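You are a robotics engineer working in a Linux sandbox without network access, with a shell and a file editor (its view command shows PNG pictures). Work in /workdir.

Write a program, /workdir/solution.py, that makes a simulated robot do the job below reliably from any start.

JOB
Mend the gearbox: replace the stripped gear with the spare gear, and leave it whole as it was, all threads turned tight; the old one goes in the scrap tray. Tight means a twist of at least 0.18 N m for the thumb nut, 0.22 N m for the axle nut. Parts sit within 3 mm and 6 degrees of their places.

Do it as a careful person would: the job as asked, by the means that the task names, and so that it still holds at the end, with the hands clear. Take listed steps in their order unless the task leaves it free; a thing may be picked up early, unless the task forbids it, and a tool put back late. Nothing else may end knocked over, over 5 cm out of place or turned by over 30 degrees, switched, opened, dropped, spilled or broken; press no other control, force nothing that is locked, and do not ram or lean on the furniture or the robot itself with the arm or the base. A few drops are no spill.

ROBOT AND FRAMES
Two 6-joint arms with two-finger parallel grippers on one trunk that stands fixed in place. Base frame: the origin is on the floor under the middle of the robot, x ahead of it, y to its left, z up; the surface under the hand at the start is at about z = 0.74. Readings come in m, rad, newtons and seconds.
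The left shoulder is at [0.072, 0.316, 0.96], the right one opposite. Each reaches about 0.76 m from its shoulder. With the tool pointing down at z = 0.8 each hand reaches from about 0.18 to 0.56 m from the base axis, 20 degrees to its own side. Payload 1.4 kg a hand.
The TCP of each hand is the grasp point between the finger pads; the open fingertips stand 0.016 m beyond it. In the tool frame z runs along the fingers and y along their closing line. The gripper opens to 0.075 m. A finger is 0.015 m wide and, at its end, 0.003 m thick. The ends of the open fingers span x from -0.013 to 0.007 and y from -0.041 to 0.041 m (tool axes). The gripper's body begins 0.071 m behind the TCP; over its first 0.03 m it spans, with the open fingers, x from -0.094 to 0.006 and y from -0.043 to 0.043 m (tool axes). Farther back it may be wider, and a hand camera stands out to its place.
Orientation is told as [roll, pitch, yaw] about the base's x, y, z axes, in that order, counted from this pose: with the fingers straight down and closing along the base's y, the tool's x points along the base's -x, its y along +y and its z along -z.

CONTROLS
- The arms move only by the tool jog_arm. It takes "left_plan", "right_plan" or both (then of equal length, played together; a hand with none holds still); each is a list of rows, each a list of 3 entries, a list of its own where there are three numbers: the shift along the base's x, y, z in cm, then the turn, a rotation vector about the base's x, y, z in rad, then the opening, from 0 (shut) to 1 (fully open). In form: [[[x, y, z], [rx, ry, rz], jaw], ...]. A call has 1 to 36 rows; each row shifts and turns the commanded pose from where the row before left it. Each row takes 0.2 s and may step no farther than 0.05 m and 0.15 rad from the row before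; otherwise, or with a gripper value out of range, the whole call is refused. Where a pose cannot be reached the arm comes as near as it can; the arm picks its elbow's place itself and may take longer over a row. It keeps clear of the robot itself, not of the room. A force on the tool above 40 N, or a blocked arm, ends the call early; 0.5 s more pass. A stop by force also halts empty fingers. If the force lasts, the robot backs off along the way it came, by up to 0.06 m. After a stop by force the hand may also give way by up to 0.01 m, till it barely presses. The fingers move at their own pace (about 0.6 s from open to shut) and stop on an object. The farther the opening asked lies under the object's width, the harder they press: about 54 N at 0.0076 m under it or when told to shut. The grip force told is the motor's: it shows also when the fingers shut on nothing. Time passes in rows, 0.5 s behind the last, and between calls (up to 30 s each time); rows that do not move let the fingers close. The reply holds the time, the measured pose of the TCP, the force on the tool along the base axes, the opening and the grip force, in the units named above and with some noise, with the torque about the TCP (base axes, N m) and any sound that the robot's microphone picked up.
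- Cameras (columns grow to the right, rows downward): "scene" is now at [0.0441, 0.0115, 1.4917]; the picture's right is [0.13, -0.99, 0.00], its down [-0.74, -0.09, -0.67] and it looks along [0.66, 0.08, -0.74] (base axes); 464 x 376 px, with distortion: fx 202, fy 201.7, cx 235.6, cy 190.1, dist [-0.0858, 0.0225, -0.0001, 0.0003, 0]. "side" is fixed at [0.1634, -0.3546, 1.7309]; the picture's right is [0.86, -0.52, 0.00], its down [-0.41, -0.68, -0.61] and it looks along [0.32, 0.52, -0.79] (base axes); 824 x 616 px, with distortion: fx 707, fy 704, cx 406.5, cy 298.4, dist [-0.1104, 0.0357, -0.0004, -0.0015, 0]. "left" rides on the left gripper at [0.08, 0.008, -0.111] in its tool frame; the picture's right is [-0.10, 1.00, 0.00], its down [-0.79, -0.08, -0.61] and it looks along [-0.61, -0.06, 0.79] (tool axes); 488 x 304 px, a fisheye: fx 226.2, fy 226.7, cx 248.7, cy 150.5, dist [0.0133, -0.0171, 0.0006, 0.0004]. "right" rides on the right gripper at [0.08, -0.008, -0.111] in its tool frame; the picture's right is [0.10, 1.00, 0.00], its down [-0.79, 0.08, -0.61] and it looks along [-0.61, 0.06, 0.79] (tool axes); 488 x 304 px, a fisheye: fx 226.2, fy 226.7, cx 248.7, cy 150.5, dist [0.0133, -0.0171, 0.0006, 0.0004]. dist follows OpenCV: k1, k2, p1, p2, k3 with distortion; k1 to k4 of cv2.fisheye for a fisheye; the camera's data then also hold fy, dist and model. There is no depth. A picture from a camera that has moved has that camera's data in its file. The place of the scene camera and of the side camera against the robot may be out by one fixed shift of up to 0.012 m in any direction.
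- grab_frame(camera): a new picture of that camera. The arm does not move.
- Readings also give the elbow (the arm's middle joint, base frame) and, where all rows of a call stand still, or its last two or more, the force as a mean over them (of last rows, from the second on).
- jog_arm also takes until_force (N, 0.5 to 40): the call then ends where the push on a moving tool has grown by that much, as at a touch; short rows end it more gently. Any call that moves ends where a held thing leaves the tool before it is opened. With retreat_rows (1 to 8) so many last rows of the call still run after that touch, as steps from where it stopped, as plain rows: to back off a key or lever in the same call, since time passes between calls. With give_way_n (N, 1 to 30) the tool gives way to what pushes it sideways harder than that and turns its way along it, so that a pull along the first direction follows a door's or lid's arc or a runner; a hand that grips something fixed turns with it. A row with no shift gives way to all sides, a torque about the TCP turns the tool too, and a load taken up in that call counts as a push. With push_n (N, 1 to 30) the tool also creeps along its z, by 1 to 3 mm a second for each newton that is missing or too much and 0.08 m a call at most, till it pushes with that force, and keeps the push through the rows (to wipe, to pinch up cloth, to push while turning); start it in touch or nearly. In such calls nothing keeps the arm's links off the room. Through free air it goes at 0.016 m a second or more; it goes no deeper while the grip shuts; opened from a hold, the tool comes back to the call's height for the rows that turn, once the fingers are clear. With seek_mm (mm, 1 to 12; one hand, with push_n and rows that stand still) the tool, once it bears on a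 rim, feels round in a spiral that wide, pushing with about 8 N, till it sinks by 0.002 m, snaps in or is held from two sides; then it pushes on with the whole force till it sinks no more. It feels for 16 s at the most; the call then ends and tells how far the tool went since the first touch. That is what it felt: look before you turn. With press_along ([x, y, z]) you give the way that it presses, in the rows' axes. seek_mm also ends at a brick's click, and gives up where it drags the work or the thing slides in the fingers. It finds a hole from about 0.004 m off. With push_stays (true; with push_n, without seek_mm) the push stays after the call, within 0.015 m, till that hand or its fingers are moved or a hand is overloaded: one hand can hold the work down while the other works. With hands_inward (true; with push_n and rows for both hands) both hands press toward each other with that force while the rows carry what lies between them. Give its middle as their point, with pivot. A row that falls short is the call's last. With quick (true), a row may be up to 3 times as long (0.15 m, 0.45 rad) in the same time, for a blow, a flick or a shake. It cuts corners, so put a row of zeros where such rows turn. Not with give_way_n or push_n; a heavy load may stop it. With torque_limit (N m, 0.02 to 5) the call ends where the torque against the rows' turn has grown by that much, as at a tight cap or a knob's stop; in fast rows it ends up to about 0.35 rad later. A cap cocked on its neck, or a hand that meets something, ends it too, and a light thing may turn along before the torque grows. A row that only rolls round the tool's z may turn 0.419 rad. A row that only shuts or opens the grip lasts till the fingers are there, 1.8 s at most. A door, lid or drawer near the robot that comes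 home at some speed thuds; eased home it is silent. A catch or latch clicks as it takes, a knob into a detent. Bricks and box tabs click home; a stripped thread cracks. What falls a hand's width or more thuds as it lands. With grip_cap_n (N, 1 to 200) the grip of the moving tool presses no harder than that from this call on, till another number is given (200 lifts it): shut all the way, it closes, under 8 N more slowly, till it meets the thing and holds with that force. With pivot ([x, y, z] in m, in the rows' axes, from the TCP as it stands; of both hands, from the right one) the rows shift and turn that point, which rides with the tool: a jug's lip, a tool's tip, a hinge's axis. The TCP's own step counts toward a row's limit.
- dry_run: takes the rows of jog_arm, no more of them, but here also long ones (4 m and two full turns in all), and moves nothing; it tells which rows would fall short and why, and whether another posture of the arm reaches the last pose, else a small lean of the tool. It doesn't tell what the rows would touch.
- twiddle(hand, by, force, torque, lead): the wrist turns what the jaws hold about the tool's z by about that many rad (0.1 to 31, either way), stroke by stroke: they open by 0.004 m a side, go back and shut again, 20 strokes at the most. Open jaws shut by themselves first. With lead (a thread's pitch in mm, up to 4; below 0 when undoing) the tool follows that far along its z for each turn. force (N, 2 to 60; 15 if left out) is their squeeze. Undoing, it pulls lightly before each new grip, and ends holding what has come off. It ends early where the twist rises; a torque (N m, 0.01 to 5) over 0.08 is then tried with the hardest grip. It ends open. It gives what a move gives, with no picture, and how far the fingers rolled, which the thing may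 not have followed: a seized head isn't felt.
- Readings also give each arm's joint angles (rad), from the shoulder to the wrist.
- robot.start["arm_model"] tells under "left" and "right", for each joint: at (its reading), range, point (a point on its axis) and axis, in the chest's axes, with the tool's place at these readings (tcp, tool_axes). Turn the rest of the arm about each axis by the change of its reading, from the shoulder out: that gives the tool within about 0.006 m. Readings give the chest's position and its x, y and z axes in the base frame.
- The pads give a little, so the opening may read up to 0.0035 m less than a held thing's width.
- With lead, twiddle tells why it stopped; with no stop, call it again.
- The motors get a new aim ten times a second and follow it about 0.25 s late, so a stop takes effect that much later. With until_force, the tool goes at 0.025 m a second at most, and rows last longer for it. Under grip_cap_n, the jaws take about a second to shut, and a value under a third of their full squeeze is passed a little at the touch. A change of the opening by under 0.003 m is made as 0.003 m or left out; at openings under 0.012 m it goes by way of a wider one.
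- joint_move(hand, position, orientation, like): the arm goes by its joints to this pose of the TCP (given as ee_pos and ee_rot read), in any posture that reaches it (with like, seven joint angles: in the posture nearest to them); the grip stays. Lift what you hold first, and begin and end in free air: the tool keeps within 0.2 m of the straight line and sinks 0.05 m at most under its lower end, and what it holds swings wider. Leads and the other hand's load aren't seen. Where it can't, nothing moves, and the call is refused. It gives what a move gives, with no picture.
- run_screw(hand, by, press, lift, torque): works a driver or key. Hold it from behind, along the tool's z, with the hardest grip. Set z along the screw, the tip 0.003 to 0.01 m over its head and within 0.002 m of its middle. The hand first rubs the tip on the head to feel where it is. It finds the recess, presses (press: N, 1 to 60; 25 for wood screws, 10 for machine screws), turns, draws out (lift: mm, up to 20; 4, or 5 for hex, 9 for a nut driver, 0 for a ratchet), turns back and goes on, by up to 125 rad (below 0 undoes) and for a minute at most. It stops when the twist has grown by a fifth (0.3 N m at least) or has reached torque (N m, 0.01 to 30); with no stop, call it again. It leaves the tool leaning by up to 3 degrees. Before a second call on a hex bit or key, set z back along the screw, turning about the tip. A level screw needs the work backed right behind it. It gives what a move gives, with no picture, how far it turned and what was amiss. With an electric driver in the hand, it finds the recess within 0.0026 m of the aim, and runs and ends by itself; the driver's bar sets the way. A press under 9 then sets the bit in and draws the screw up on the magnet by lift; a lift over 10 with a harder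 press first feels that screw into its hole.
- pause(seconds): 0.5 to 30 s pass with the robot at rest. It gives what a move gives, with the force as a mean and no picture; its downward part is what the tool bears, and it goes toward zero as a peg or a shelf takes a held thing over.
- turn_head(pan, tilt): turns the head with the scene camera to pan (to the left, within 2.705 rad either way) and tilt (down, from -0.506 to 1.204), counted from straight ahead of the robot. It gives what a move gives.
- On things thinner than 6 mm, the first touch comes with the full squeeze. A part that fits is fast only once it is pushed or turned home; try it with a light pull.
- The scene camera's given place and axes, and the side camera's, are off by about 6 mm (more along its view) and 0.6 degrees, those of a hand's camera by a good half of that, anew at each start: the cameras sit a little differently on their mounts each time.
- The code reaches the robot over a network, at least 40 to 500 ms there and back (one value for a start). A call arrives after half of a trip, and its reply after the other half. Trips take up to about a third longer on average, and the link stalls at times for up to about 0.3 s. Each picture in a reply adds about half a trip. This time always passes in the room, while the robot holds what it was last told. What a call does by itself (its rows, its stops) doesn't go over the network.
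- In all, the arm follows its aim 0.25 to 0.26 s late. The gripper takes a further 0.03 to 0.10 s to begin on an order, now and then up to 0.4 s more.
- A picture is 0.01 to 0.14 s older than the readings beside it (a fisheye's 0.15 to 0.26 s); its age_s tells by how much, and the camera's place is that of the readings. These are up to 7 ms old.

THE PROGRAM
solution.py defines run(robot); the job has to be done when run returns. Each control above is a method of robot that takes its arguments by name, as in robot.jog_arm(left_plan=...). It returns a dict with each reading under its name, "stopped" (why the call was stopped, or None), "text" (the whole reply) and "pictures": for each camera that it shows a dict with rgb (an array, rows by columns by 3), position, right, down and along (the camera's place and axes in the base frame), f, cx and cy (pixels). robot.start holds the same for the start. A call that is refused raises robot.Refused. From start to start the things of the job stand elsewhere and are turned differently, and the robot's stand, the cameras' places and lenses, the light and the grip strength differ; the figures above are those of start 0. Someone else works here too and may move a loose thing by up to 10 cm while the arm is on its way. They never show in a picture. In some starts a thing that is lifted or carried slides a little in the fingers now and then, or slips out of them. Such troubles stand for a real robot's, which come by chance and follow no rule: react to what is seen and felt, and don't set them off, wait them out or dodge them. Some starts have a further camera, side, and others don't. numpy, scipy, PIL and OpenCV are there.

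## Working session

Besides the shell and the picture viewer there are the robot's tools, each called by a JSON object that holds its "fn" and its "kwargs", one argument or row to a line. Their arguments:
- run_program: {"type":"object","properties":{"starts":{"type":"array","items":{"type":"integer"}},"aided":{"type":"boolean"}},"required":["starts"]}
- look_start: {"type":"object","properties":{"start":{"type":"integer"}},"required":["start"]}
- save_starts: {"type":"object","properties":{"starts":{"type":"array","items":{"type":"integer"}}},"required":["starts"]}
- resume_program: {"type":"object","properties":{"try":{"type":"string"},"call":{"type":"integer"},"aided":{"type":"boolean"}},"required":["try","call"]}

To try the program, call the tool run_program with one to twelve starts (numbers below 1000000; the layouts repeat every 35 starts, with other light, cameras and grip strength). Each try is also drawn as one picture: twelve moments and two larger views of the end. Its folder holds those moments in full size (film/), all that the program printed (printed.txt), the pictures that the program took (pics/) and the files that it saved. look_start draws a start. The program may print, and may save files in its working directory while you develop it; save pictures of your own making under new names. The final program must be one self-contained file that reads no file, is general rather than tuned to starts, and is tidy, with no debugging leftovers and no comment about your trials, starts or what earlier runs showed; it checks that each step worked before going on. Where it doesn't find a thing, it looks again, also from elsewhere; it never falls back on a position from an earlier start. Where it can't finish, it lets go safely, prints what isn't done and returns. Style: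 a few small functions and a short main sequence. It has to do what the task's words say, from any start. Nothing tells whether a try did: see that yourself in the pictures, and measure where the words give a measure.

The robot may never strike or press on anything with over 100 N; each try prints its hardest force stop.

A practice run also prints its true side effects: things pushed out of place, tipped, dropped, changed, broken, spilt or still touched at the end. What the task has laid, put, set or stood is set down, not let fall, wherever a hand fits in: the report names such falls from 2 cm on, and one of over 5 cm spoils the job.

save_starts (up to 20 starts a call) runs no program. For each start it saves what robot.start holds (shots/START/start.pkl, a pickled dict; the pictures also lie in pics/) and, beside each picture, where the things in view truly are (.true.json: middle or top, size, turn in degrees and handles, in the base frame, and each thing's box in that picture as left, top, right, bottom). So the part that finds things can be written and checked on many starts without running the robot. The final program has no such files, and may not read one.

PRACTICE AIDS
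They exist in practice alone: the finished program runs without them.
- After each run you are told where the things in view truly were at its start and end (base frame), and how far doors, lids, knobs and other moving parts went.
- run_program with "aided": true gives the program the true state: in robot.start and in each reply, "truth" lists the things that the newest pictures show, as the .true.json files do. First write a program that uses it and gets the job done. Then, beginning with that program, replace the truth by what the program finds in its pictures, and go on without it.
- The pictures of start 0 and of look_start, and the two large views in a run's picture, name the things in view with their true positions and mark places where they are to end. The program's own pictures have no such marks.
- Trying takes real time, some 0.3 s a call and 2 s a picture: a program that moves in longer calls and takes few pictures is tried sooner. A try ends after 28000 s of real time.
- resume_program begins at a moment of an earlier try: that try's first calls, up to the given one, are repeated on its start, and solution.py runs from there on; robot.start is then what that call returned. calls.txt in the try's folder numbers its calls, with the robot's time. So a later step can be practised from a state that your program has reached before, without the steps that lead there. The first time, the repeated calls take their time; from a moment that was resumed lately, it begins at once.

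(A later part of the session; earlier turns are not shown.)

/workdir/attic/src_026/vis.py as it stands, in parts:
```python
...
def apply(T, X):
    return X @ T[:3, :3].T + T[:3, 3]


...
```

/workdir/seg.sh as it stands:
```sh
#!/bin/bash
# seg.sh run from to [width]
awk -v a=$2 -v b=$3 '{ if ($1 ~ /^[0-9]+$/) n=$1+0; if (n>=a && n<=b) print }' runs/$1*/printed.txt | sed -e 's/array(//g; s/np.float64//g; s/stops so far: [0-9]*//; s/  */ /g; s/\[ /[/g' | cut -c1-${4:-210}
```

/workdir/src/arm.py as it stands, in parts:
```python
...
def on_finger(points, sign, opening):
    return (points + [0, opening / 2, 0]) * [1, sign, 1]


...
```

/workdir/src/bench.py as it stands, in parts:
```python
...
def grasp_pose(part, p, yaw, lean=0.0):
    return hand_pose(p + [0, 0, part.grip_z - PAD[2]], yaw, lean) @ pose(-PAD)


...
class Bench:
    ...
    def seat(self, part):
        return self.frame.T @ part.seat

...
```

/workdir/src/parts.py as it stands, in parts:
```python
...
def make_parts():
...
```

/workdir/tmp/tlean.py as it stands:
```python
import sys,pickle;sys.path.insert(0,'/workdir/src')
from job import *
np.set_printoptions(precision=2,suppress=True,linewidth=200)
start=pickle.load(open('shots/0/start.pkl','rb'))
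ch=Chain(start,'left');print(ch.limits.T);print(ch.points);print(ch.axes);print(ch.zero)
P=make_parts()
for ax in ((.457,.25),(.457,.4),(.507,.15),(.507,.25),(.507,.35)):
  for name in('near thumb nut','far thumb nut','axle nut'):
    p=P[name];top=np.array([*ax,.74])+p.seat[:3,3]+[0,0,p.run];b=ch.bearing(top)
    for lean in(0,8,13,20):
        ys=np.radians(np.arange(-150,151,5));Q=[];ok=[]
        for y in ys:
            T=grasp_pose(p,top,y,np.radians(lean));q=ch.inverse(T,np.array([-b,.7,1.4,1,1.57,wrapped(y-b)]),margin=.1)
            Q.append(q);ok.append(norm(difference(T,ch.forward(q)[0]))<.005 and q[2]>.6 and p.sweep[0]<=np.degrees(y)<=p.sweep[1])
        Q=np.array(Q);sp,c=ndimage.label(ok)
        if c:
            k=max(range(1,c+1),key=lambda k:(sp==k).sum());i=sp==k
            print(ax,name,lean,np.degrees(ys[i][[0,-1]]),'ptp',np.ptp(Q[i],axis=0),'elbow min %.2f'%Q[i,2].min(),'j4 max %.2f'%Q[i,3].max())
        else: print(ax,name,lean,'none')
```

```bash
cd /workdir && ./seg.sh 028_start60 188 222 220; echo ======; ./seg.sh 028_start39 690 800 200
```

```text
188 t594 fit l err [-3.5 6.2 -2.3 -5.2 43.8 58.3] box 0.77 
189 stroke yaw 100 rise -0.1 h 6.1 nut [2. -3.6 19.9] F [2.4 1.6 0.5] Mz -0.02 w 25.7 [(828.0, -60.0)]
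190 pull True rise 14.8 [-1.2 0.9 -2.7]
>> lift_off
191 t607 move l off [-6.5 2.5 22.3 -21.8 7.1 -2788.1] miss [-0.5 0.3 0. ] F [0.5 -0.3 -2.6] w 25.7 
>> park
192 t609 move l off [-6.9 3.3 30.7 -5.4 10. -2788.2] miss [-0.6 0.8 0.6] F [2.7 0.1 -1.8] w 25.7 
194 t619 move l at [460.1 159.8 760.5] miss [0.1 -0.2 -1.5] F [2.6 -0.7 -1.7] w 25.7 
196 t620 fit l err [-2.5 7.8 -1.3 -11.7 39.7 63.4] box 0.81 near thumb nut 33/0.82 hand [0.7 -0.3 19.5] [5.3 -1.7] at [460.3 161.7 761.4] [([459., 163., 769.]), 123.0, 1)]
 hold near thumb nut 33/0.83 [1. -0.3 19.1] [5.9 -6.1] at [460.3 162. 761.9] 24 [([459., 163., 769.]), 123.0, 1)]
>> set_down
197 t623 move l at [462.6 160.6 739.9] miss [2.4 0.5 3.9] F [-2.5 1.5 1.4] w 25.7 
199 t626 grip 41 w 40.7 at [463. 161.3 740.8] 
200 t628 move l tcp [4.7 -186.8 43.9] yaw -76 miss [-1.5 1.3 -3.9] F [-0.3 0.5 -2.1] w 40.7 
checkpoint put_aside near thumb nut 200
 real time 03:34:18 ('near thumb nut', [462.6, 160.6, 740. ]), [([462., 163., 747.]), 123.0, 0)])
>> put_aside far thumb nut
>> stroke_span far thumb nut
<< stroke_span ((0.6158587293625233), (2.012122130957987)) 
201 t631 move l tcp [4.2 -185.5 103.6] yaw -76 miss [-0.5 1.3 -1.4] F [-0.8 -0.1 -1.2] w 40.7 
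202 t638 move l tcp [0.3 47.1 188.3] yaw 35 miss [0.5 -0.6 -0.1] F [-2.3 -0.9 0.4] w 40.7 
203 t641 move l tcp [1.4 47.7 120.5] yaw 35 miss [1.6 -0. 1.5] F [-0.3 -0.3 0.9] w 40.7 
205 t642 fit l err [0.7 -0.8 1.5 -25.9 38. 59.8] box 0.45 
206 t646 move l tcp [2.7 45.4 104.8] yaw 35 miss [3. -2.3 10.8] F [4. -1.6 11.9] w 40.6 
207 t648 move l tcp [2.9 45.1 104.8] yaw 35 miss [3.2 -2.6 10.8] F [4. -1.1 10.4] w 40.6 
208 t650 move l tcp [2.8 45.3 104.8] yaw 35 miss [3.1 -2.4 10.8] F [4.4 -1.2 12.7] w 40.6 
Trouble: the far thumb nut is not on its stud.
>> free_hands
211 t658 grip 40 w 39.9 tcp [-10.9 42.9 108.3] yaw 114 
>> put_aside far thumb nut
213 t661 move l tcp [-10. 42.2 127.1] yaw 114 miss [0.9 -0.7 1.8] F [2.8 1.7 0.3] w 74.9 
214 t667 move l tcp [-38.6 -38.9 202.2] yaw -0 miss [1.4 1.1 2.2] F [3. 0.2 0.6] w 74.9 
>> height_on_pin far thumb nut
216 t668 fit l err [0.5 -0.4 -1. -19.8 41.7 62.8] box 0.7 
<< height_on_pin 0.0004604263804469655 
>> stroke_span far thumb nut
<< stroke_span ((0.6158587292176109), (2.0121221308130743)) 
217 t672 move l tcp [-1.8 46.9 189. ] yaw 35 miss [-1.4 -0.9 0.3] F [-5.2 -0.8 -1.6] w 41.0 
218 t676 move l tcp [0.9 48.1 119.5] yaw 35 miss [1.3 0.3 0.1] F [0.3 0. 0.5] w 41.0 
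220 t677 fit l err [0.9 -3.9 0.4 -18.3 41.6 61.9] box 0.7 
221 t680 move l tcp [0.6 47.9 94.3] yaw 35 miss [1. 0.1 -0.2] F [-0.1 -0.4 1.1] w 41.0 
222 stroke yaw 115 rise 3.2 h 0.7 nut [-0.9 0.5 22.8] F [4. 1. 1.7] Mz -0.04 w 25.4 [(822.0, -10.0)]
======
690 t1652 move l off [-0.5 -1.5 108.6 -8.3 2.3 -14.6] miss [-0.4 -1.1 0.2] F [0. 0. -0.5] w 24.8 
691 t1652 fit l err [0.8 4.1 3.9 -8. -49.3 52.5] box 0.62 output gear 103/0.61 hand [-0.6 0.3 39.8] [-34. -10.1] off [-0.1 -1.6 108.4 -6.8 -0. -14.6] [([507., 248., 934.]), -91.0, 1)]
692 t1654 nudge [0.1 1.6] off [0. -0.5 108.5 -4.4 -0.4 -14.8]
693 t1657 move l off [0.3 -0.6 94.6 -3.2 -2.3 -18.3] miss [0.2 -0.5 0.1] F [5.5 0.3 -1. ] w 24.8 
694 t1659 move l off [-0.4 0.3 79.9 -3. 1.2 -16.3] miss [-0.3 0.4 -0.7] F [2.5 1. -1.2] w 24.8 
695 t1662 move l off [-0.3 0.2 67.2 -0.4 2. -17. ] miss [-0.2 0.2 1.3] F [-0.1 0.2 0.5] w 24.8 
696 t1665 move l off [-0.3 -0. 57.2 -2.7 -1.2 -16.6] miss [-0.3 0.1 4. ] F [-0.1 -0.4 2.3] w 24.8 
697 t1668 move l off [-0.1 0.9 46.1 0. 1.2 -16.2] miss [-0. 0.9 2.9] F [0.1 -0.5 0.9] w 24.8 
698 t1670 move l off [-0.3 0.5 35.4 -1.1 0.4 -16.4] miss [-0.3 0.6 3.3] F [-0.5 -0.1 1.3] w 24.8 
699 t1673 move l off [-0.2 0. 23.2 -1.4 1.9 -16.8] miss [-0.1 0.1 1.8] F [-0.2 0.2 1.7] w 24.8 
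700 t1676 move l off [-0.4 0. 11.5 -1.3 0. -16.8] miss [-0.4 0.1 2.3] F [-0.1 1.7 1.1] w 24.8 
701 t1678 move l off [0. 0.6 2.3 -1.6 -0.9 -15.2] miss [-0. 0.7 4.8] F [0. -0.5 5.5] w 24.8 
702 t1680 move l off [-1.2 -0.6 6.7 -1.2 5.5 -18.6] miss [-1. -0.5 -3.6] F [-0.4 1.1 -4.9] w 24.8 
703 t1682 move l off [-0.6 0.2 4.7 -0.5 1.7 -17. ] miss [-0.5 0.2 -1.6] F [1.5 0.5 -1.6] w 24.8 
704 t1682 fit l err [1.2 3.8 3.6 -4.9 -48.7 51.5] box 0.67 output gear 101/0.61 hand [0.3 0.5 39.5] [-54.1 -30.2] off [-0.5 -0.9 4.7 -17.3 22.3 -14.1] [([507., 250., 830.]), -91.0, 0)]
705 t1684 nudge [0.5 0.9] off [-0.7 0.7 4.6 -15.4 24. -11.6]
706 t1686 nudge [0.7 -0.7] off [-0.2 -0. 4.7 -19.7 22.2 -11.6]
707 t1688 move l off [0.7 -0.7 2.8 -11. -1. -14.4] miss [0.7 -0.2 6.9] F [7.9 0. 1.8] w 24.8 
708 t1690 move l off [-0.5 -0.9 4.5 -11.2 5.1 -15. ] miss [-0.3 -0.4 -6.3] F [1.8 0.4 -6.7] w 24.8 
709 t1692 move l off [0.5 -0.7 4.4 -6.7 4. 11.3] miss [0.7 -0.4 -2.4] F [3.3 -0.1 -2.1] w 24.8 
710 t1692 fit l err [0.9 4. 3.4 -7.4 -47.5 52.3] box 0.68 output gear 103/0.63 hand [0.6 0.7 39.5] [-60.2 -36.1] off [-0. -0.9 4.2 -15.2 11.2 12.3] [([507., 250., 830.]), -90.0, 1)]
711 t1694 nudge [0. 0.9] off [-0.4 -0.5 3.8 -15.2 13.7 15.1]
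712 t1696 nudge [0.4 0.5] off [-0.3 -0.1 3.8 -15.5 13.6 16.7]
713 t1698 move l off [0.5 -0.9 3.7 -11.9 -4.5 15.2] miss [0.3 -0.4 7.8] F [6.8 0.5 2.5] w 24.8 
714 t1700 move l off [-0.7 -0.4 6.4 -1. 3.8 11.9] miss [-0.6 -0.3 -5.4] F [1.7 0.9 -7.8] w 24.8 
715 t1702 move l off [0.4 0.1 6. -1.5 0.4 -36.2] miss [0.4 0.1 -1.8] F [-2.3 -0.2 -1.9] w 24.8 
716 t1702 fit l err [0.9 3.2 4.2 -6.9 -51.1 51.5] box 0.73 output gear 108/0.62 hand [1.4 1.2 39.1] [-82.2 -51.2] off [-0.2 -1.5 7.1 -23.2 12.2 -47.8] [([507., 250., 832.]), -93.0, 1)]
717 t1704 nudge [0.2 1.5] off [-0.3 -0.8 6.9 -20.7 11.6 -48.4]
718 t1706 nudge [0.3 0.8] off [-0.3 -0.8 6.9 -20.7 11.9 -48.5]
719 t1709 move l off [-0. -1.5 3.5 -14.7 7.3 -36.2] miss [0.3 -1. 7.5] F [4.9 1.3 6.1] w 24.8 
720 t1711 move l off [-0.9 -1.5 4.7 -10.9 9.5 -38.8] miss [-0.5 -1.1 -6.8] F [4. 0.5 -6.2] w 24.8 
721 t1712 move l off [0.4 -0.7 4. -9.9 4.6 -15.3] miss [-0.3 -0.3 -3.5] F [6.7 -0.5 -1.7] w 25.1 
722 t1712 fit l err [0.8 3. 3.6 -9.4 -45.4 49.9] box 0.75 output gear 108/0.57 hand [1.7 1.3 38.8] [-86.4 -53.7] off [0. -1.3 3.6 -16. 13.1 -14.6] [([507., 250., 829.]), -91.0, 1)]
723 t1715 nudge [0.9 1.3] off [-0.3 -0.6 3.3 -16.2 15.5 -10.8]
724 t1717 nudge [1.2 0.6] off [-0.3 -0.3 3.3 -16.3 15.6 -10.5]
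725 t1719 move l off [0. -1.8 3.3 -14.7 3.7 -13.8] miss [-0.7 -1.2 7.4] F [6.6 0.8 1.6] w 25.1 
726 t1721 move l off [-0.6 -1.6 3.7 -12.9 7.2 -16.8] miss [-1.2 -1.1 -7.6] F [3.1 0.2 -8.1] w 25.1 
727 t1723 move l off [-0.1 -1.5 3.5 -10.7 4.6 -14.3] miss [1. -1.1 -3.8] F [7.8 0.1 -4. ] w 25.1 
728 t1723 fit l err [1.2 3.4 3.6 -8.8 -47.8 51.2] box 0.74 output gear 108/0.57 hand [1.9 1.6 38.5] [-89.9 -62.8] off [0. -1.3 3.8 -13.9 11.3 -14.5] [([507., 250., 829.]), -91.0, 1)]
729 t1725 nudge [-0.9 1.3] off [-0.6 -0.3 3.4 -14.3 14.2 -11.7]
730 t1727 move l off [0.9 -1.7 3.2 -12.3 -4.3 -13.6] miss [1.6 -1.2 7.2] F [9.3 1.1 2.2] w 25.4 
731 t1729 move l off [-0.2 -0.9 3.8 -12. 0.2 -13.8] miss [0.7 -0.4 -7.4] F [4.4 -1.1 -9.4] w 25.4 
732 t1731 move l off [-0.2 -0.5 3.9 -10.7 0.6 -13.6] miss [-0.2 -1. -3.3] F [2.3 -1. -9. ] w 25.4 
733 t1731 fit l err [1.9 2.8 3.3 -10. -50.8 50.2] box 0.75 output gear 112/0.55 hand [1.9 1.9 38.4] [-91.6 -73.8] off [0.2 -1.3 3.7 -14. 8.7 -15.4] [([507., 250., 829.]), -91.0, 1)]
734 t1734 nudge [-0.2 2.2] off [1.2 -0.4 2.7 -14.2 7. -10.8]
735 t1735 nudge [-1.2 1.3] off [0.8 -0.1 2.7 -15.6 8.3 -10.3]
736 t1738 move l off [1.5 -2. 3.1 -14.5 4.1 -16.1] miss [1.7 -2.3 7.1] F [7.5 -0.1 1.8] w 25.4 
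737 t1740 move l off [-0.5 -1.1 3.5 -13.9 8.5 -15.9] miss [-0.1 -1.4 -7.5] F [6.2 -0.8 -6.7] w 25.4 
738 t1741 move l off [1. -2.1 3.6 -13.1 3.6 -3.9] miss [1.2 -0.7 -3.5] F [5.2 0.4 -2.9] w 25.4 
739 t1741 fit l err [1.2 3.6 3.7 -9.2 -48.2 49.4] box 0.75 output gear 108/0.56 hand [2.2 2. 38. ] [-93.9 -62.7] off [0.1 -1.6 4.3 -14.2 -5. -7. ] [([507., 250., 829.]), -91.0, 1)]
740 t1744 nudge [-0.1 0.7] off [0.2 -1.2 3.9 -14.3 -3.6 -5. ]
741 t1746 move l off [0. -1.8 3.1 -14.2 -2.5 -8. ] miss [-0. -0.3 7.1] F [3.3 1.1 5.6] w 25.4 
742 t1748 move l off [-0.8 -1.5 4.6 -12.4 -0.3 -9. ] miss [-0.7 -0.1 -6.5] F [1.7 0.3 -10.5] w 25.4 
743 t1750 move l off [-0.4 -0.1 4. -12.6 3.8 41. ] miss [-1.2 -0.5 -3.1] F [-1.2 -0.6 -5.1] w 25.4 
744 t1750 fit l err [1.5 2.2 4.1 -8.4 -52.5 47.8] box 0.74 output gear 111/0.55 hand [1.9 1.9 38.4] [-92.6 -71.6] off [0. -1.2 4.1 -11.3 8.3 39.2] [([507., 250., 829.]), -88.0, 1)]
745 t1752 nudge [0.9 2. ] off [0.6 -1. 4.2 -11.4 6.1 41.9]
746 t1754 nudge [0.3 1.9] off [0.5 -0.8 4.2 -11.6 6.9 42.2]
747 t1756 move l off [0.3 -1.3 3.3 -11.5 7.3 40.2] miss [-0.4 -1.7 7.3] F [3.9 -0.2 5.4] w 25.4 
748 t1758 move l off [-0.3 -1.6 4.7 -11.3 8.9 40.7] miss [-0.9 -2. -6.6] F [3.1 -0.2 -8.8] w 25.4 
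749 t1760 move l off [1. -1.6 5. -5.8 -3.6 -51.2] miss [1.8 -0.5 -2.3] F [7.2 -1.3 -4.2] w 25.4 
750 t1760 fit l err [1. 2.6 3.6 -9.5 -46.2 48.6] box 0.76 output gear 108/0.59 hand [2.6 2. 38.2] [-107.6 -61.7] off [0.3 -1.9 4.5 -21.6 -7.1 -62.5] [([507., 250., 830.]), -93.0, 1)]
751 t1763 nudge [-1.2 1. ] off [-0.9 -1.7 3.7 -21.9 -1.7 -64. ]
752 t1764 nudge [-0.1 0.8] off [-0.3 -1.7 3.7 -21.1 -3.7 -63.7]
753 t1766 move l off [-0.4 -3. 3.1 -20.3 -3.2 -68.8] miss [0.4 -1.4 7.1] F [3.3 0.6 5. ] w 25.4 
754 t1769 move l off [-1.3 -2. 5.2 -5.8 0.8 -72.7] miss [-0.4 -0.9 -5.9] F [3.2 0.7 -10.3] w 25.4 
755 t1770 move l off [-0.5 -1.4 5. -10.8 6.2 11.6] miss [-1.2 -0.1 -2.1] F [-2.3 -1.2 -4.6] w 25.4 
756 t1770 fit l err [1.4 2.7 4. -7.8 -51.3 48.1] box 0.77 output gear 104/0.57 hand [2.6 1.7 38.6] [-113.6 -53.3] off [0.3 -1.3 5.1 -15.4 -7.5 18.9] [([507., 250., 830.]), -89.0, 1)]
757 t1773 nudge [0.6 0.4] off [0.7 -0.8 5.2 -15.6 -9. 21.8]
758 t1775 move l off [0.8 -2.3 4.7 -13.2 -3. 7.4] miss [-0.2 -0.8 8.7] F [-3.8 0.6 2.6] w 25.1 
759 t1777 move l off [-0.7 -2. 9.2 -6.8 4.9 20.1] miss [-1.4 -0.8 -3.5] F [0.4 0.4 -8.4] w 25.1 
760 t1779 move l off [0.6 0.9 8.8 -3.3 -3.3 -36.3] miss [1.4 0.1 0.1] F [7. -1.6 -2.2] w 25.1 
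761 t1779 fit l err [0.9 0.5 3.7 -9.4 -48.5 45.4] box 0.75 output gear 108/0.57 hand [2.8 1.6 39.2] [-120. -61.1] off [-0. -1.4 7.9 -11. 7.6 -38.6] [([507., 250., 833.]), -92.0, 1)]
762 t1781 nudge [-0.9 2.3] off [-0.9 -1.5 7.4 -10.8 11.6 -41.6]
763 t1783 nudge [-0. 2.4] off [-0.4 -1.9 7.4 -10.7 9.9 -42.2]
764 t1785 move l off [-0.2 -1.7 6.6 -10.6 4.7 -48.1] miss [0.9 -2.2 10.6] F [6. -1.2 8.9] w 25.1 
765 t1788 move l off [-1.3 -1.7 8. -10.7 7.9 -47. ] miss [-0.1 -2.2 -6.6] F [5.2 -1.6 -5.9] w 25.1 
766 t1789 move l off [-0.6 -1.9 7.2 -12.5 9. -14.3] miss [-2. -1.4 -3.4] F [0.3 0.2 -4.5] w 25.1 
767 t1789 fit l err [1.5 1.3 4.1 -8.4 -51.9 45.3] box 0.76 output gear 108/0.59 hand [2.6 1.7 39.4] [-118.1 -62.1] off [0.1 -1. 7.5 -9.9 6.6 -7.8] [([507., 250., 833.]), -91.0, 1)]
768 t1792 nudge [1.7 0.9] off [0.7 -1.1 7.3 -9.7 4.3 -8.2]
769 t1794 nudge [1.1 1.1] off [0.7 -1.2 7.3 -9.7 4.2 -7.3]
770 t1796 move l off [0.5 -1.3 6.9 -9.3 4.1 -18.3] miss [-1.1 -1. 10.9] F [3.9 -0.7 8.3] w 25.1 
771 t1798 move l off [-0.3 -1.2 8.8 -9.1 7.1 -19.1] miss [-1.8 -0.9 -6.1] F [2.4 -1.9 -8.1] w 25.1 
772 t1800 move l off [0.9 -1. 8.6 -7.7 -1.1 -10.6] miss [2.7 -0.7 -2.3] F [9. -1.4 -2.5] w 25.1 
773 t1800 fit l err [0.9 1.3 3.5 -9.9 -47.2 46.8] box 0.76 output gear 110/0.59 hand [2.2 1.6 39.8] [-99.8 -55.8] off [0.3 -0.5 7.6 9.7 -2.6 -13. ] [([507., 250., 834.]), -91.0, 1)]
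774 t1802 nudge [-2.1 0.5] off [-1.2 -1. 7. 7.6 4. -12. ]
775 t1804 nudge [-0.6 1. ] off [-1. -0.8 7. 7.7 3.5 -11.7]
776 t1807 move l off [-0.1 -1.6 6.4 -8.6 0.2 -15.1] miss [1.7 -1.3 10.4] F [3.8 -1.1 6.2] w 25.1 
777 t1809 move l off [-0.9 -0.6 7.7 -4.2 2.5 -15.7] miss [1. -0.4 -6.7] F [3.5 -1.8 -7.4] w 25.1 
778 t1811 move l off [-0.7 -0. 7.7 -3.7 2.5 -17.2] miss [-0.6 -1.7 -2.7] F [1.2 -3.6 -7.9] w 25.1 
779 t1811 fit l err [1.8 0.5 3.5 -8.2 -51.8 45.9] box 0.77 output gear 110/0.56 hand [1.5 1.6 40.4] [-90.3 -53.7] off [0.3 -0.1 7.1 7.1 -4.3 -10.2] [([507., 250., 834.]), -91.0, 1)]
780 t1813 nudge [-0.3 1.9] off [0.7 -0.5 6.5 6.9 -6.1 -10.7]
781 t1815 nudge [-0.7 2.3] off [0.3 -0.6 6.4 6.8 -4.3 -10.7]
782 t1817 move l off [0.8 -1.9 5.8 -10.8 -5.7 -21.3] miss [0.6 -3.2 9.8] F [1.9 -0.6 4.5] w 25.1 
783 t1819 move l off [-0.2 -0.8 10. -8.7 0.4 -20.1] miss [-0.2 -2.2 -3.8] F [1.5 -3.2 -8. ] w 25.1 
784 t1821 move l off [0.2 -3.7 9.3 -9. 0.1 -16.1] miss [0.2 -1.5 -0.5] F [-1.3 -0.4 -1.5] w 25.1 
785 t1821 fit l err [1.4 3.5 4.1 -6.8 -50.9 51.1] box 0.74 output gear 113/0.54 hand [2.2 1.7 39.4] [-99.7 -67.3] off [-0. -1.4 10.8 -17.1 14.6 -1.2] [([507., 250., 836.]), -91.0, 1)]
786 t1824 move l off [0.4 -1.6 4.9 -12.9 5.1 -10.4] miss [0.7 0.7 8. ] F [5.3 2.1 7.1] w 25.4 
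787 t1827 move l off [0.1 -1.2 6.5 -7.7 5.2 -12.8] miss [0.4 0.9 -6.4] F [5.4 -0.4 -5.4] w 25.1 
Trouble: the output gear does not go on.
>> free_hands
>> lift_off
789 t1833 move l off [-0.9 -0.2 106.1 -8. 14.5 -5.8] miss [-1.1 0.7 -4.3] F [-4.8 -0.8 -3.2] w 24.8 
790 t1835 move l off [0. -0.7 118.3 -11.5 8.1 -12.6] miss [-0.4 0.3 -0.1] F [-3.2 0.7 -2.5] w 24.8 
>> park
791 t1837 move l off [-5.3 0.3 128.6 -11.4 32.5 -10.7] miss [-4.4 1. 2.2] F [1.4 -0.5 -1.2] w 24.8 
792 t1845 move l at [281.1 84. 777. ] miss [-0.6 1.8 -2.3] F [1. -0.7 0.1] w 24.8 
793 t1847 move l at [279.4 81.7 761.5] miss [-0.6 1.5 -0.5] F [-0.4 -0.8 0.8] w 24.8 
795 t1848 fit l err [2.1 -3. 0.7 -7.2 -35.7 38. ] box 0.57 output gear 117/0.59 hand [2.7 0.8 41.4] [-114.7 -45.1] at [274.1 76.5 756.1] [([273., 75., 793.]), 134.0, 3)]
 hold output gear 118/0.64 [1.5 0.4 43.1] [-91.6 -20.4] at [274.6 75.2 754.6] -135 [([273., 75., 793.]), 134.0, 3)]
>> set_down
796 t1852 move l at [275.5 78.9 740.6] miss [-3.6 -1.2 4.6] F [0.5 -1. 8.9] w 24.8 
798 t1854 grip 45 w 45.0 at [275.3 78.6 741. ] 
799 t1857 move l tcp [-230.9 -172.6 73.1] yaw -44 miss [1.6 -1.2 1. ] F [0.4 -0.2 -1.9] w 45.0 
>> put_on output gear
```

```bash
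cd /workdir && grep -l -i "left the fingers\|left the tool\|has left\|slipped" runs/*/printed.txt runs/*/calls.txt 2>/dev/null; grep -n -i "left the fingers" runs/02*/printed.txt | head; echo; grep -h "   hold" runs/028*/printed.txt | sed -e 's/array(//g; s/  */ /g' | awk '{print}' | grep -o "hold [a-z ]* [0-9/.]* \[[^]]*\] \[[^]]*\]" | sort | awk '{printf "%s;  ", $0; if (NR%3==0) print ""}' | cut -c1-220
```

```text
runs/022_start0/printed.txt
runs/024_start0/printed.txt
runs/026_start36/printed.txt
runs/026_start44/printed.txt
runs/026_start36/printed.txt:96:Trying again: the wheel left the fingers.

hold axle nut 88/0.60 [-0.9 -0.2 20. ] [-17.3 -7.3];  hold axle nut 90/0.62 [-0.1 -0.1 17.4] [-14.2 -10.3];  hold axle nut 90/0.63 [-0.8 -0.2 17.6] [-14. 15.1];  
hold axle nut 91/0.65 [-2.2 -0. 19.1] [11.5 3.4];  hold axle nut 91/0.67 [-0.1 -0.1 17.2] [-12.9 5.1];  hold axle nut 91/0.70 [ 0.1 -0.4 22.7] [20.5 14.1];  
hold axle nut 92/0.72 [-1.4 -0. 17.9] [16.7 1.8];  hold axle nut 92/0.75 [-0.6 0.1 19.5] [ 2.3 -7.5];  hold axle nut 93/0.74 [-0.8 -0.4 18.5] [-4.5 7.7];  
hold axle nut 94/0.68 [-0.6 -0.3 17.7] [ 5.2 17.3];  hold axle nut 94/0.71 [-1.3 -0.2 19.9] [12.8 -9.4];  hold axle nut 95/0.73 [-1.9 -0.2 20. ] [17.1 -1.1];  
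hold bridge 132/0.83 [ 0.1 -0.1 17. ] [ -7. -12.5];  hold bridge 133/0.84 [ 3.5 -0. 16.7] [ 16.9 -12.3];  hold bridge 133/0.87 [ 5.1 0. 14.9] [ 5.5 -7.6];  
hold bridge 135/0.89 [ 0.8 -0.1 17.1] [-8.6 -8.7];  hold bridge 137/0.83 [ 0.5 -0.2 17.6] [-18.2 -8.2];  hold bridge 141/0.85 [-1.1 -0. 16.3] [-11.8 2.5];  
hold bridge 146/0.79 [ 1.6 -0. 17. ] [-15.2 -5.6];  hold bridge 149/0.76 [-1.8 -0.2 17.1] [-10.3 4.5];  hold bridge 151/0.82 [-2.9 -0.4 17. ] [ 0.6 14. ];  
hold bridge 152/0.81 [-3.2 -0.3 17.7] [-17.3 -4.4];  hold bridge 159/0.74 [-2. -0.1 17.5] [-9.7 -8. ];  hold far thumb nut 30/0.60 [-2.2 -0. 18.5] [30.5 11.5];  
hold far thumb nut 31/0.72 [ 0.2 -0.2 16. ] [18.3 9.2];  hold far thumb nut 32/0.59 [-2. -0.1 21. ] [25.5 0.8];  hold far thumb nut 32/0.79 [-1.2 0. 20.7] [22.4 -9.8];  
hold far thumb nut 32/0.81 [-0. -0.2 19. ] [33.4 7.5];  hold far thumb nut 32/0.82 [-0.8 -0.2 20.8] [ 34.5 -11.5];  hold far thumb nut 32/0.83 [-0.1 -0. 21.1] [ 16.5 -21. ];  
hold far thumb nut 32/0.85 [-1.2 0.2 21.2] [ 14.3 -13.5];  hold far thumb nut 33/0.67 [ 0.2 0.1 19.9] [10.9 2.8];  hold far thumb nut 33/0.68 [-0.6 -0.2 16.9] [18.2 2.7];  
hold far thumb nut 33/0.82 [-0.5 -0. 20.4] [21.8 -9.1];  hold near thumb nut 31/0.78 [ 1.3 0. 17.4] [30. 3.6];  hold near thumb nut 31/0.79 [-1.9 -0.2 19.8] [-31.1 1.7];  
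hold near thumb nut 32/0.75 [ 0.8 -0.1 18.1] [16.1 6.4];  hold near thumb nut 32/0.75 [ 1.2 0.3 16.7] [25.6 1.3];  hold near thumb nut 32/0.79 [-0.7 -0. 17.3] [23.7 11.8];  
hold near thumb nut 32/0.79 [-0.9 -0.2 19.8] [19. 21.8];  hold near thumb nut 32/0.82 [-0.8 0. 20. ] [-2.2 2. ];  hold near thumb nut 33/0.76 [ 1. 0.2 19. ] [19.3 -1.5];  
hold near thumb nut 33/0.80 [ 0.4 -0.3 20.2] [-29.5 5.7];  hold near thumb nut 33/0.80 [-0.4 0. 20.1] [24.3 9.3];  hold near thumb nut 33/0.82 [-0.2 -0. 20.5] [-51.8 9.2];  
hold near thumb nut 33/0.83 [ 1. -0.3 19.1] [ 5.9 -6.1];  hold near thumb nut 33/0.83 [-0.8 0. 18.7] [ 2.5 -2.8];  hold near thumb nut 34/0.84 [ 0.8 -0.1 19.6] [ 14. -15.9];  
hold output gear 103/0.62 [-0.4 0.2 39.5] [-32.9 -11.6];  hold output gear 113/0.55 [-1.1 -0.3 41.3] [-25. 7.2];  hold output gear 115/0.69 [-1.3 -0.3 47.6] [13.1 -1.5];  
hold output gear 116/0.68 [-1.5 0.1 44.3] [ 3.5 -12.5];  hold output gear 116/0.69 [-2.8 0.3 45.4] [-16.4 -19.7];  hold output gear 118/0.62 [ 0.4 -0.1 41.7] [-3.9 -8.4];  
hold output gear 118/0.64 [ 1.5 0.4 43.1] [-91.6 -20.4];  hold output gear 118/0.69 [-1.7 -0.3 45. ] [-5.9 -8.8];  hold output gear 119/0.58 [-0.9 0.3 44.5] [ 8.1 -16.6];  
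hold output gear 119/0.65 [-0.7 -0. 41.1] [ 6.8 -11. ];  hold output gear 120/0.64 [ 0.3 -0.5 45.2] [-8.5 5.2];  hold output gear 120/0.66 [ 1.2 -0.3 41.8] [5.1 3.6];  
hold output gear 122/0.67 [-0.5 -0.3 43.5] [ 1.8 -0.8];  hold spacer 38/0.72 [-0.8 -0.3 16.1] [-40.1 -13.6];  hold spacer 40/0.71 [-0.3 -0.2 14.4] [-15.4 -10.6];  
hold spacer 40/0.72 [ 0.5 -0.1 17. ] [-50.7 -0.6];  hold spacer 40/0.77 [-2. 0. 16.1] [-38.4 -12.5];  hold spacer 40/0.83 [-0.8 -0.2 17. ] [-14.6 2.7];  
hold spacer 41/0.74 [-0.5 0.2 15.3] [-39.5 -42.8];  hold spacer 42/0.69 [ 0.4 -0.2 17.1] [-42.8 -2.6];  hold spacer 43/0.58 [-1.2 -0.4 18.9] [-27.5 -0.5];  
hold spacer 43/0.61 [-0.8 -0.1 18.1] [-35. 7.2];  hold spacer 44/0.71 [ 0.7 0.2 16.7] [-37.8 -13.4];  hold spacer 44/0.72 [ 0.1 -0.3 18.3] [-30.7 2.2];  
hold spacer 45/0.81 [ 1.2 -0. 18.1] [ -2.7 -10. ];  hold spare gear 100/0.58 [-0.3 -0.6 33. ] [-13.5 11.2];  hold spare gear 102/0.54 [ 1.5 -0.2 31.5] [-8.7 0.7];  
hold spare gear 103/0.52 [-1.2 -0.3 35.6] [-11.1 -3.9];  hold spare gear 80/0.60 [13.5 -0.5 28.1] [-664.8 7.6];  hold spare gear 86/0.49 [18. -0.4 28.3] [-687. -0.9];  
hold spare gear 96/0.55 [ 0.9 -0.9 33.4] [-19.4 33.6];  hold spare gear 98/0.55 [-1. -0.6 35.4] [-5.7 2.5];  hold stripped gear 101/0.60 [-1. -0.5 30.8] [-12.3 9. ];  
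hold stripped gear 101/0.63 [-0.1 -0.7 34.9] [-12. 13.7];  hold stripped gear 104/0.65 [ 1.1 -0.4 33.4] [-8.4 13.6];  hold stripped gear 69/0.30 [11.1 0.2 30.9] [-511.3 -0.5];  
hold stripped gear 77/0.53 [12.4 -0.4 28.7] [-503.1 -0.1];  hold stripped gear 77/0.53 [12.4 -0.4 28.8] [-502.7 -1. ];  hold stripped gear 77/0.53 [12.7 -0.4 28.4] [-504.7 -0.5];  
hold stripped gear 79/0.29 [16.5 0.4 27.6] [-683.2 7.1];  hold stripped gear 80/0.43 [12.2 0.2 29.5] [-505.4 -2.9];  hold stripped gear 93/0.50 [ 0.8 0.3 31. ] [-2.7 -5.6];  
hold stripped gear 93/0.56 [ 0.4 0.1 31.1] [ 4.9 -0.5];  hold stripped gear 94/0.52 [-0.9 -1. 32.4] [-11.5 18.6];  hold stripped gear 96/0.62 [ 0.2 0.2 29.8] [ 2.5 -0.2];  
hold stripped gear 97/0.65 [-2.2 -0.5 33.8] [-7.6 5. ];  hold stripped gear 99/0.57 [-0.5 -0.6 35. ] [-8.1 18.7];  hold wheel 465/0.80 [-0.4 -0.4 41.2] [-3.8 4.7];  
hold wheel 473/0.78 [ 0.5 0.1 39.4] [-0.9 -5.1];  hold wheel 475/0.84 [-0.5 -0.1 40.7] [-3.1 1.3];  hold wheel 478/0.81 [-0.8 -0.3 40.7] [1.7 9.6];  
hold wheel 479/0.81 [-0.1 -0.2 40.8] [-0.9 -0.5];  hold wheel 480/0.83 [-0.9 -0.3 40.8] [3.9 3.5];  hold wheel 481/0.81 [ 0.3 0. 43.1] [ 0.6 -1.7];  
hold wheel 485/0.79 [ 1.6 0.1 41.1] [-5.9 -7.4];  hold wheel 485/0.85 [ 1.8 -0.2 41.4] [-5.6 1. ];  hold wheel 488/0.79 [ 1.2 -0.4 43.3] [-3.2 6.9];  
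hold wheel 488/0.81 [ 1.8 -0.1 42.3] [-1.6 4.2];  hold wheel 492/0.82 [ 2.5 0. 42.9] [-8.2 -2.1];  
```

```bash
cd /workdir && for r in 022_start0 024_start0 026_start36 026_start44; do echo == $r; grep -n -i -B3 -A7 "left the fingers\|left the tool\|has left\|slipped" runs/$r/printed.txt | sed -e 's/array(//g; s/np.float64//g; s/  */ /g' | cut -c1-260 | head -34; done
```

```text
== 022_start0
30-1019 more 7 yaw -80.4 lead [ 1.5 -5.2 -46.1] p [ 1.2 -8.9 -2.7] F [ 2.2 -2.7 3.1] M [ 60. -280. 230.] w 24.6 30.7 [((821.0), 62.0)]
31-1020 more 8 yaw -82.6 lead [ 3. -3.2 -48. ] p [ 1. -8.8 -2.8] F [ 1.5 -2. 2.3] M [ 80. -220. 290.] w 24.6 30.5 [((821.0), 62.0)]
32-1021 more 9 yaw -84.8 lead [ 4.3 -3.3 -49.5] p [ 0.9 -9.3 -3. ] F [ 4.1 -2.3 3.1] M [ 120. -170. 310.] w 24.6 30.3 [((821.0), 61.0)]
33:1022 more 10 yaw -89.8 lead [33.6 -5.7 -4.1] p [ -0.9 -19.2 -3.8] F [-1.1 -0.2 -0.9] M [10. 20. 0.] w 0.0 41.3 stopped in row 3 (left hand): the held thing left the tool; the commanded pose is now the measured o [((821.0), 61.0)]
34-1023 more 11 yaw -90.8 lead [ 35. -5.4 -25.9] p [ -0.1 -19.6 -3.9] F [ 1.4 -0.5 -0.3] M [ 10. -40. 50.] w 0.0 42.0 [((821.0), 61.0)]
35-1024 more 12 yaw -93.3 lead [ 38.2 -10.5 -23.4] p [ -0.3 -19.7 -4.9] F [ 2.7 -1.3 0.7] M [ 80. -70. 40.] w 0.0 41.0 [((821.0), 61.0)]
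36-1025 more 13 yaw -95.6 lead [ 39.3 -10.5 -22.3] p [ 0.9 -20.8 -5.2] F [ 2.4 -0.7 0.4] M [ 0. 0. 60.] w 0.0 41.5 [((821.0), 61.0)]
37-1026 more 14 yaw -97.9 lead [ 38.2 -24. -21.3] p [ -2.5 -20.7 -9.5] F [ 4.6 -1.5 0.4] M [-20. 50. 50.] w 0.0 41.7 [((821.0), 61.0)]
38-1027 more 15 yaw -100.1 lead [ 37.8 -31. -23.8] p [ -3.6 -20.7 -11.1] F [ 4.5 -2.1 0.4] M [-20. 20. 40.] w 0.0 41.7 [((821.0), 61.0)]
39-1028 more 16 yaw -102.4 lead [ 38. -34.7 -22.8] p [ -4. -20.5 -12.4] F [ 4.8 -2.2 1.1] M [ 30. 30. -10.] w 0.0 41.7 [((821.0), 61.0)]
40-1029 more 17 yaw -104.7 lead [ 39.1 -36.2 -23.6] p [ -4.4 -20.5 -12.9] F [ 3.8 -2.2 0.7] M [-10. 30. 50.] w 0.0 41.4 [((821.0), 61.0)]
== 024_start0
29-1049 more 26 yaw -52.6 lead [ 31.5 5.5 -55.3] nut [ 7.6 2.4 17.7] M [-200. 190. 370.] w 24.8 54.4 [(821.0, 32.0)]
30-1050 more 27 yaw -55.5 lead [ 32.5 7.1 -65.3] nut [ 8.4 2.2 17.7] M [-260. 190. 500.] w 24.8 54.3 [(821.0, 31.0)]
31-1051 more 28 yaw -58.6 lead [ 34.5 9.5 -71.8] nut [ 9. 2. 17.6] M [-240. 130. 480.] w 24.8 54.3 [(821.0, 31.0)]
32:1052 more 29 yaw -65.6 lead [47.2 22. -9. ] nut [18.6 1.2 15.3] M [-50. 20. 20.] w 0.0 34.8 stopped in row 2 (left hand): the held thing left the tool; the commanded pose is now the measured o [(821.0, 31.0)]
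== 026_start36
93-122 t325 grip 0 w 37.2 tcp [ -1.1 0.1 138.6] yaw 90 
94->> lift_off
95-124 t328 move l tcp [ -2.9 -0.6 183.2] yaw 90 miss [ -1.8 -0.7 -17.8] F [ 0. -0.2 -0.4] w 0.0 
96:Trying again: the wheel left the fingers.
97->> free_hands
98-126 t331 grip 40 w 40.0 tcp [ -2.9 -0.5 183.2] yaw 90 
99-128 t333 grip 75 w 75.0 tcp [-165. -651.8 208.3] yaw 0 
100->> put_aside wheel
101-129 t338 move l tcp [-38.4 -39.4 202.8] yaw 0 miss [1.6 0.6 2.8] F [3.5 0.5 0.2] w 75.0 
102->> height_on_pin wheel
103-131 t339 fit l err [ 0.7 0.6 1.6 8.2 -7.1 -1.3] box 0.36 
== 026_start44
107-179 t456 fit l err [ 0.1 0.5 -1. 20.7 13.8 -23.3] box 0.72 
108-180 stroke yaw 95 rise 7.1 h 7.5 nut [ 3.1 -0.6 26.8] F [-4.2 1. -1.8] Mz -0.02 w 37.9 [(906.0, -86.0)]
109-183 t467 fit l err [ 0. 0.5 -0.8 21. 15.6 -23.5] box 0.63 
110:184 stroke yaw 35 rise 1.4 h 7.7 nut [ 0.5 -0.8 19.2] F [-1.8 1.6 0.9] Mz 0.06 w 0.0 stopped in row 2 (left hand): the held thing left the tool; the comman []
111-187 t473 fit l err [ -1.3 -0.4 -2.1 19.2 21.7 -25. ] box 0.64 
112-188 t476 nudge [ 3. -1.7] tcp [ 0.9 -0.4 165.8] yaw 35
113-189 stroke yaw 93 rise -0.8 h 7.7 nut [-0.3 -0.5 15.3] F [-4. 1.2 -7. ] Mz -0.36 w 7.1 []
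114-192 t486 fit l err [ 0.2 0.7 -0.8 21.8 15. -22.6] box 0.63 
115-193 t489 move l tcp [ -1. 1. 167.2] yaw 36 miss [-1. 1. -1.5] F [ 4.9 -0.6 1.2] w 57.7 
116-194 stroke yaw 93 rise -0.6 h 7.7 nut [-2.3 1.3 16.9] F [-4.9 0.8 -1.2] Mz -0.38 w 7.1 []
117-197 t498 fit l err [ 0. 0.6 -0.8 20.5 15.8 -22.1] box 0.63 
```

```bash
cd /workdir && sed -i 's/for lean in(0,8,13,20)/for lean in(10,12,14)/; s/((.457,.25),(.457,.4),(.507,.15),(.507,.25),(.507,.35))/((.457,.25),(.507,.15),(.512,.145),(.507,.25))/; s/q\[2\]>.6/q[2]>.55/' tmp/tlean.py && python3 tmp/tlean.py | tail -36; cat tmp/tplan.py
```

```text
(0.457, 0.25) near thumb nut 10 [-100.   90.] ptp [0.06 0.   0.   0.24 0.34 3.26] elbow min 1.43 j4 max 1.08
(0.457, 0.25) near thumb nut 12 [-100.   90.] ptp [0.03 0.04 0.08 0.32 0.41 3.29] elbow min 1.41 j4 max 1.11
(0.457, 0.25) near thumb nut 14 [-100.   85.] ptp [0.   0.08 0.15 0.38 0.48 3.23] elbow min 1.39 j4 max 1.11
(0.457, 0.25) far thumb nut 10 [ 35. 110.] ptp [0.01 0.   0.   0.2  0.08 1.31] elbow min 1.63 j4 max 1.00
(0.457, 0.25) far thumb nut 12 [ 35. 110.] ptp [0.01 0.03 0.06 0.27 0.09 1.32] elbow min 1.61 j4 max 1.02
(0.457, 0.25) far thumb nut 14 [ 35. 110.] ptp [0.   0.07 0.12 0.34 0.1  1.33] elbow min 1.59 j4 max 1.04
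(0.457, 0.25) axle nut 10 [-115.  105.] ptp [0.06 0.   0.   0.24 0.35 3.79] elbow min 1.44 j4 max 1.25
(0.457, 0.25) axle nut 12 [-115.  105.] ptp [0.03 0.05 0.08 0.32 0.42 3.82] elbow min 1.42 j4 max 1.27
(0.457, 0.25) axle nut 14 [-115.  100.] ptp [0.   0.09 0.14 0.37 0.49 3.77] elbow min 1.40 j4 max 1.28
(0.507, 0.15) near thumb nut 10 none
(0.507, 0.15) near thumb nut 12 [-90.  30.] ptp [0.02 0.04 0.09 0.15 0.36 2.05] elbow min 0.56 j4 max 1.31
(0.507, 0.15) near thumb nut 14 [-100.   45.] ptp [0.   0.12 0.24 0.3  0.46 2.51] elbow min 0.56 j4 max 1.36
(0.507, 0.15) far thumb nut 10 [ 35. 100.] ptp [0.01 0.   0.   0.19 0.05 1.14] elbow min 1.22 j4 max 1.17
(0.507, 0.15) far thumb nut 12 [ 35. 100.] ptp [0.   0.04 0.07 0.26 0.06 1.15] elbow min 1.19 j4 max 1.20
(0.507, 0.15) far thumb nut 14 [35. 95.] ptp [0.   0.08 0.14 0.3  0.06 1.07] elbow min 1.17 j4 max 1.21
(0.507, 0.15) axle nut 10 [-115.   80.] ptp [0.05 0.   0.   0.2  0.35 3.35] elbow min 0.87 j4 max 1.44
(0.507, 0.15) axle nut 12 [-115.   75.] ptp [0.03 0.06 0.11 0.27 0.42 3.29] elbow min 0.86 j4 max 1.44
(0.507, 0.15) axle nut 14 [-110.   75.] ptp [0.   0.11 0.19 0.35 0.49 3.23] elbow min 0.85 j4 max 1.44
(0.512, 0.145) near thumb nut 10 none
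(0.512, 0.145) near thumb nut 12 none
(0.512, 0.145) near thumb nut 14 [-80.  20.] ptp [0.   0.06 0.13 0.15 0.37 1.71] elbow min 0.56 j4 max 1.26
(0.512, 0.145) far thumb nut 10 [ 35. 100.] ptp [0.01 0.   0.   0.19 0.05 1.14] elbow min 1.17 j4 max 1.20
(0.512, 0.145) far thumb nut 12 [35. 95.] ptp [0.   0.04 0.07 0.24 0.05 1.06] elbow min 1.14 j4 max 1.21
(0.512, 0.145) far thumb nut 14 [35. 95.] ptp [0.   0.08 0.14 0.31 0.06 1.07] elbow min 1.12 j4 max 1.23
(0.512, 0.145) axle nut 10 [-105.   70.] ptp [0.05 0.01 0.01 0.16 0.35 3.  ] elbow min 0.79 j4 max 1.44
(0.512, 0.145) axle nut 12 [-105.   70.] ptp [0.03 0.05 0.1  0.25 0.42 3.02] elbow min 0.79 j4 max 1.44
(0.512, 0.145) axle nut 14 [-105.   70.] ptp [0.   0.1  0.19 0.32 0.49 3.05] elbow min 0.80 j4 max 1.44
(0.507, 0.25) near thumb nut 10 [-100.   90.] ptp [0.05 0.   0.   0.23 0.35 3.27] elbow min 1.07 j4 max 1.23
(0.507, 0.25) near thumb nut 12 [-100.   90.] ptp [0.03 0.06 0.11 0.33 0.42 3.29] elbow min 1.04 j4 max 1.26
(0.507, 0.25) near thumb nut 14 [-100.   90.] ptp [0.   0.11 0.21 0.43 0.48 3.32] elbow min 1.01 j4 max 1.29
(0.507, 0.25) far thumb nut 10 [ 35. 110.] ptp [0.01 0.   0.   0.2  0.08 1.31] elbow min 1.31 j4 max 1.13
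(0.507, 0.25) far thumb nut 12 [ 35. 110.] ptp [0.01 0.04 0.08 0.28 0.09 1.32] elbow min 1.28 j4 max 1.15
(0.507, 0.25) far thumb nut 14 [ 35. 110.] ptp [0.   0.08 0.15 0.35 0.1  1.33] elbow min 1.26 j4 max 1.18
(0.507, 0.25) axle nut 10 [-115.  105.] ptp [0.06 0.   0.   0.24 0.35 3.79] elbow min 1.08 j4 max 1.38
(0.507, 0.25) axle nut 12 [-115.  105.] ptp [0.03 0.06 0.11 0.33 0.42 3.83] elbow min 1.05 j4 max 1.41
(0.507, 0.25) axle nut 14 [-115.  105.] ptp [0.   0.11 0.2  0.42 0.49 3.86] elbow min 1.03 j4 max 1.44
import sys;sys.path.insert(0,'/workdir/src')
from job import *
import pickle,json,glob,time
class Rb: pass
def things(s):
    T={}
    for f in glob.glob(f'/workdir/shots/{s}/pics/*.true.json'):
        for t in json.load(open(f))['things']:
            T.setdefault(t['name'],t)
    return T
ims=[]
for s in (list(map(int,sys.argv[1:])) or range(35)):
    r=Rb();r.start=pickle.load(open(f'/workdir/shots/{s}/start.pkl','rb'));b=Bench(r);P=b.parts;T=things(s)
    c=lambda t:t.get('centre',t.get('top'))
    b.frame.T=upright([*c(T['drive wheel'])[:2],.74])
    for p in P.values(): p.T=b.seat(p)
    if 'spare gear' in T: P['spare gear'].T=upright([*c(T['spare gear'])[:2],.74])
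    else: P['spare gear'].T=None
    P['tray'].T=upright([*c(T['scrap tray'])[:2],.74],np.radians(T['scrap tray']['yaw']))
    t0=time.time();out=[]
    def hold(p,arm,yaw,lean=0):
        tool=grasp_pose(p,p.T[:3,3],yaw,lean);arm.reading=tool;b.held=p;b.holder=arm;b.in_hand=inv(tool)@p.T;arm.point=b.in_hand[:3,3].copy()
    def drop(arm,T): b.held.T=T;b.held=None;arm.point=np.zeros(3)
    D=lambda a:int(round(np.degrees(a)))
    try:
        for n in('axle nut','spacer','wheel','near thumb nut','far thumb nut','bridge','output gear'):
            p=P[n];hold(p,b.left,stroke_span(b,p)[1] if p.pitch else b.hand_yaw(p));drop(b.left,free_spot(b,b.left,b.left,0))
        p=P['stripped gear'];hold(p,b.left,b.hand_yaw(p))
        arm,yaw,lean=way_into_tray(b,p,raised(P['tray'].T,.004));out.append(f'tray {arm.side} {D(yaw)} lean {D(lean)}')
        if arm is not b.left or lean: drop(b.left,free_spot(b,b.left,arm,lean));out.append(str(p.T[:2,3].round(2)))
        im=height_map(b.standing(),0);b.held=None;p.T=raised(P['tray'].T,.004)
        for n in('spare gear','output gear','bridge','far thumb nut','near thumb nut','wheel','spacer','axle nut'):
            p=P[n];g=choose_grasp(b,p,b.left,0)
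            if g is None: out.append(n+' NO GRASP');continue
            if not g[3]:
                out.append(f'{n} relay {g[0].side} {D(g[1])} lean {D(g[2])}');hold(p,g[0],g[1],g[2]);drop(g[0],free_spot(b,g[0],b.left,0));out.append(str(p.T[:2,3].round(2)))
            p.T=b.seat(p)
        im=np.clip((im-.74)*2500+50*(im>.741),0,255).astype(np.uint8)[90:380,170:700][::-1,::-1].copy();cv2.putText(im,str(s),(5,20),0,.7,255,2);ims.append(np.pad(im,1,constant_values=128))
    except Failed as e:
        out.append('FAILED '+str(e));im=height_map(b.standing(),0);im=np.clip((im-.74)*2500+50*(im>.741),0,255).astype(np.uint8)[90:380,170:700][::-1,::-1].copy();ims.append(np.pad(im,1,constant_values=128));print({k:p.T[:2,3].round(2) for k,p in P.items()})
    print(s,b.frame.T[:2,3],'%.0fs'%(time.time()-t0),*out,flush=True)
while len(ims)%4: ims.append(ims[0]*0)
cv2.imwrite('/workdir/tmp/a.png',cv2.resize(np.vstack([np.hstack(ims[i:i+4]) for i in range(0,len(ims),4)]),None,fx=.6,fy=.6,interpolation=cv2.INTER_AREA))
```

```bash
cd /workdir/tmp && cat > tclear.py <<'E'
from fake import *
P=make_parts();p=P['far thumb nut']
V=np.array([[7.5,2.26,13.3],[7.5,0,13.3],[-7.25,0,16],[-7.25,2.3,16],[7.5,6.93,-13.2],[7.5,0,-13.2],[-26,0,-13],[7.5,23.1,-52.2],[7.5,0,-52],[-50,0,-52],[-50,23,-52],[7.5,25,-66],[-62,24,-71],[-62,0,-71],[7.5,0,-66]])/1e3
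rng=np.random.default_rng(0)
def fill(I):
    w=rng.dirichlet(np.ones(len(I))*.12,6000);return w@V[I]
F=np.vstack([fill([0,1,2,3,4,5,6]),fill([4,5,6,7,8,9,10]),fill([7,8,9,10,11,12,13,14])])
for lean in(0,5,10):
  for op in(.041,.036):
    out=[]
    for yaw in range(-130,131,10):
        T=grasp_pose(p,p.seat[:3,3],np.radians(yaw),np.radians(lean));X=apply(T,np.vstack([on_finger(F,s,op) for s in(1,-1)]))*1e3
        r=np.hypot(X[:,0],X[:,1]);z=X[:,2]
        d=min(np.hypot(np.maximum(r-R,0),np.maximum(z-top,0)).min() for R,top in((12.74,96),(10.8,125),(5.85,132.7),(3.75,152.4)))
        out.append('%3.0f'%d)
    print(lean,op,*out)
print('       ',*['%3d'%(y//10) for y in range(-130,131,10)])
E
python3 tclear.py
```

```text
0 0.041   0   0   0   5  12   5   0   0   0   0   0   0   0   0   0   3   7  13  17  21  25  29  32  29  25  21  17
0 0.036   0   0   0   3  10   3   0   0   0   0   0   0   2   2   2   4   8  13  17  21  25  28  31  28  25  21  17
5 0.041   0   0   0   8  15   8   0   0   0   0   0   0   0   0   0   0   3   9  15  20  23  27  31  27  23  20  15
5 0.036   0   0   0   6  13   6   0   0   0   0   0   0   2   2   2   1   5   9  15  20  23  27  30  27  23  20  15
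10 0.041   0   0   4  11  18  11   4   0   0   0   0   0   0   0   0   0   0   5  11  16  20  24  28  24  20  16  11
10 0.036   0   0   3   9  16   9   3   0   0   0   0   0   2   3   2   0   1   6  11  16  19  23  27  23  19  16  11
        -13 -12 -11 -10  -9  -8  -7  -6  -5  -4  -3  -2  -1   0   1   2   3   4   5   6   7   8   9  10  11  12  13
```

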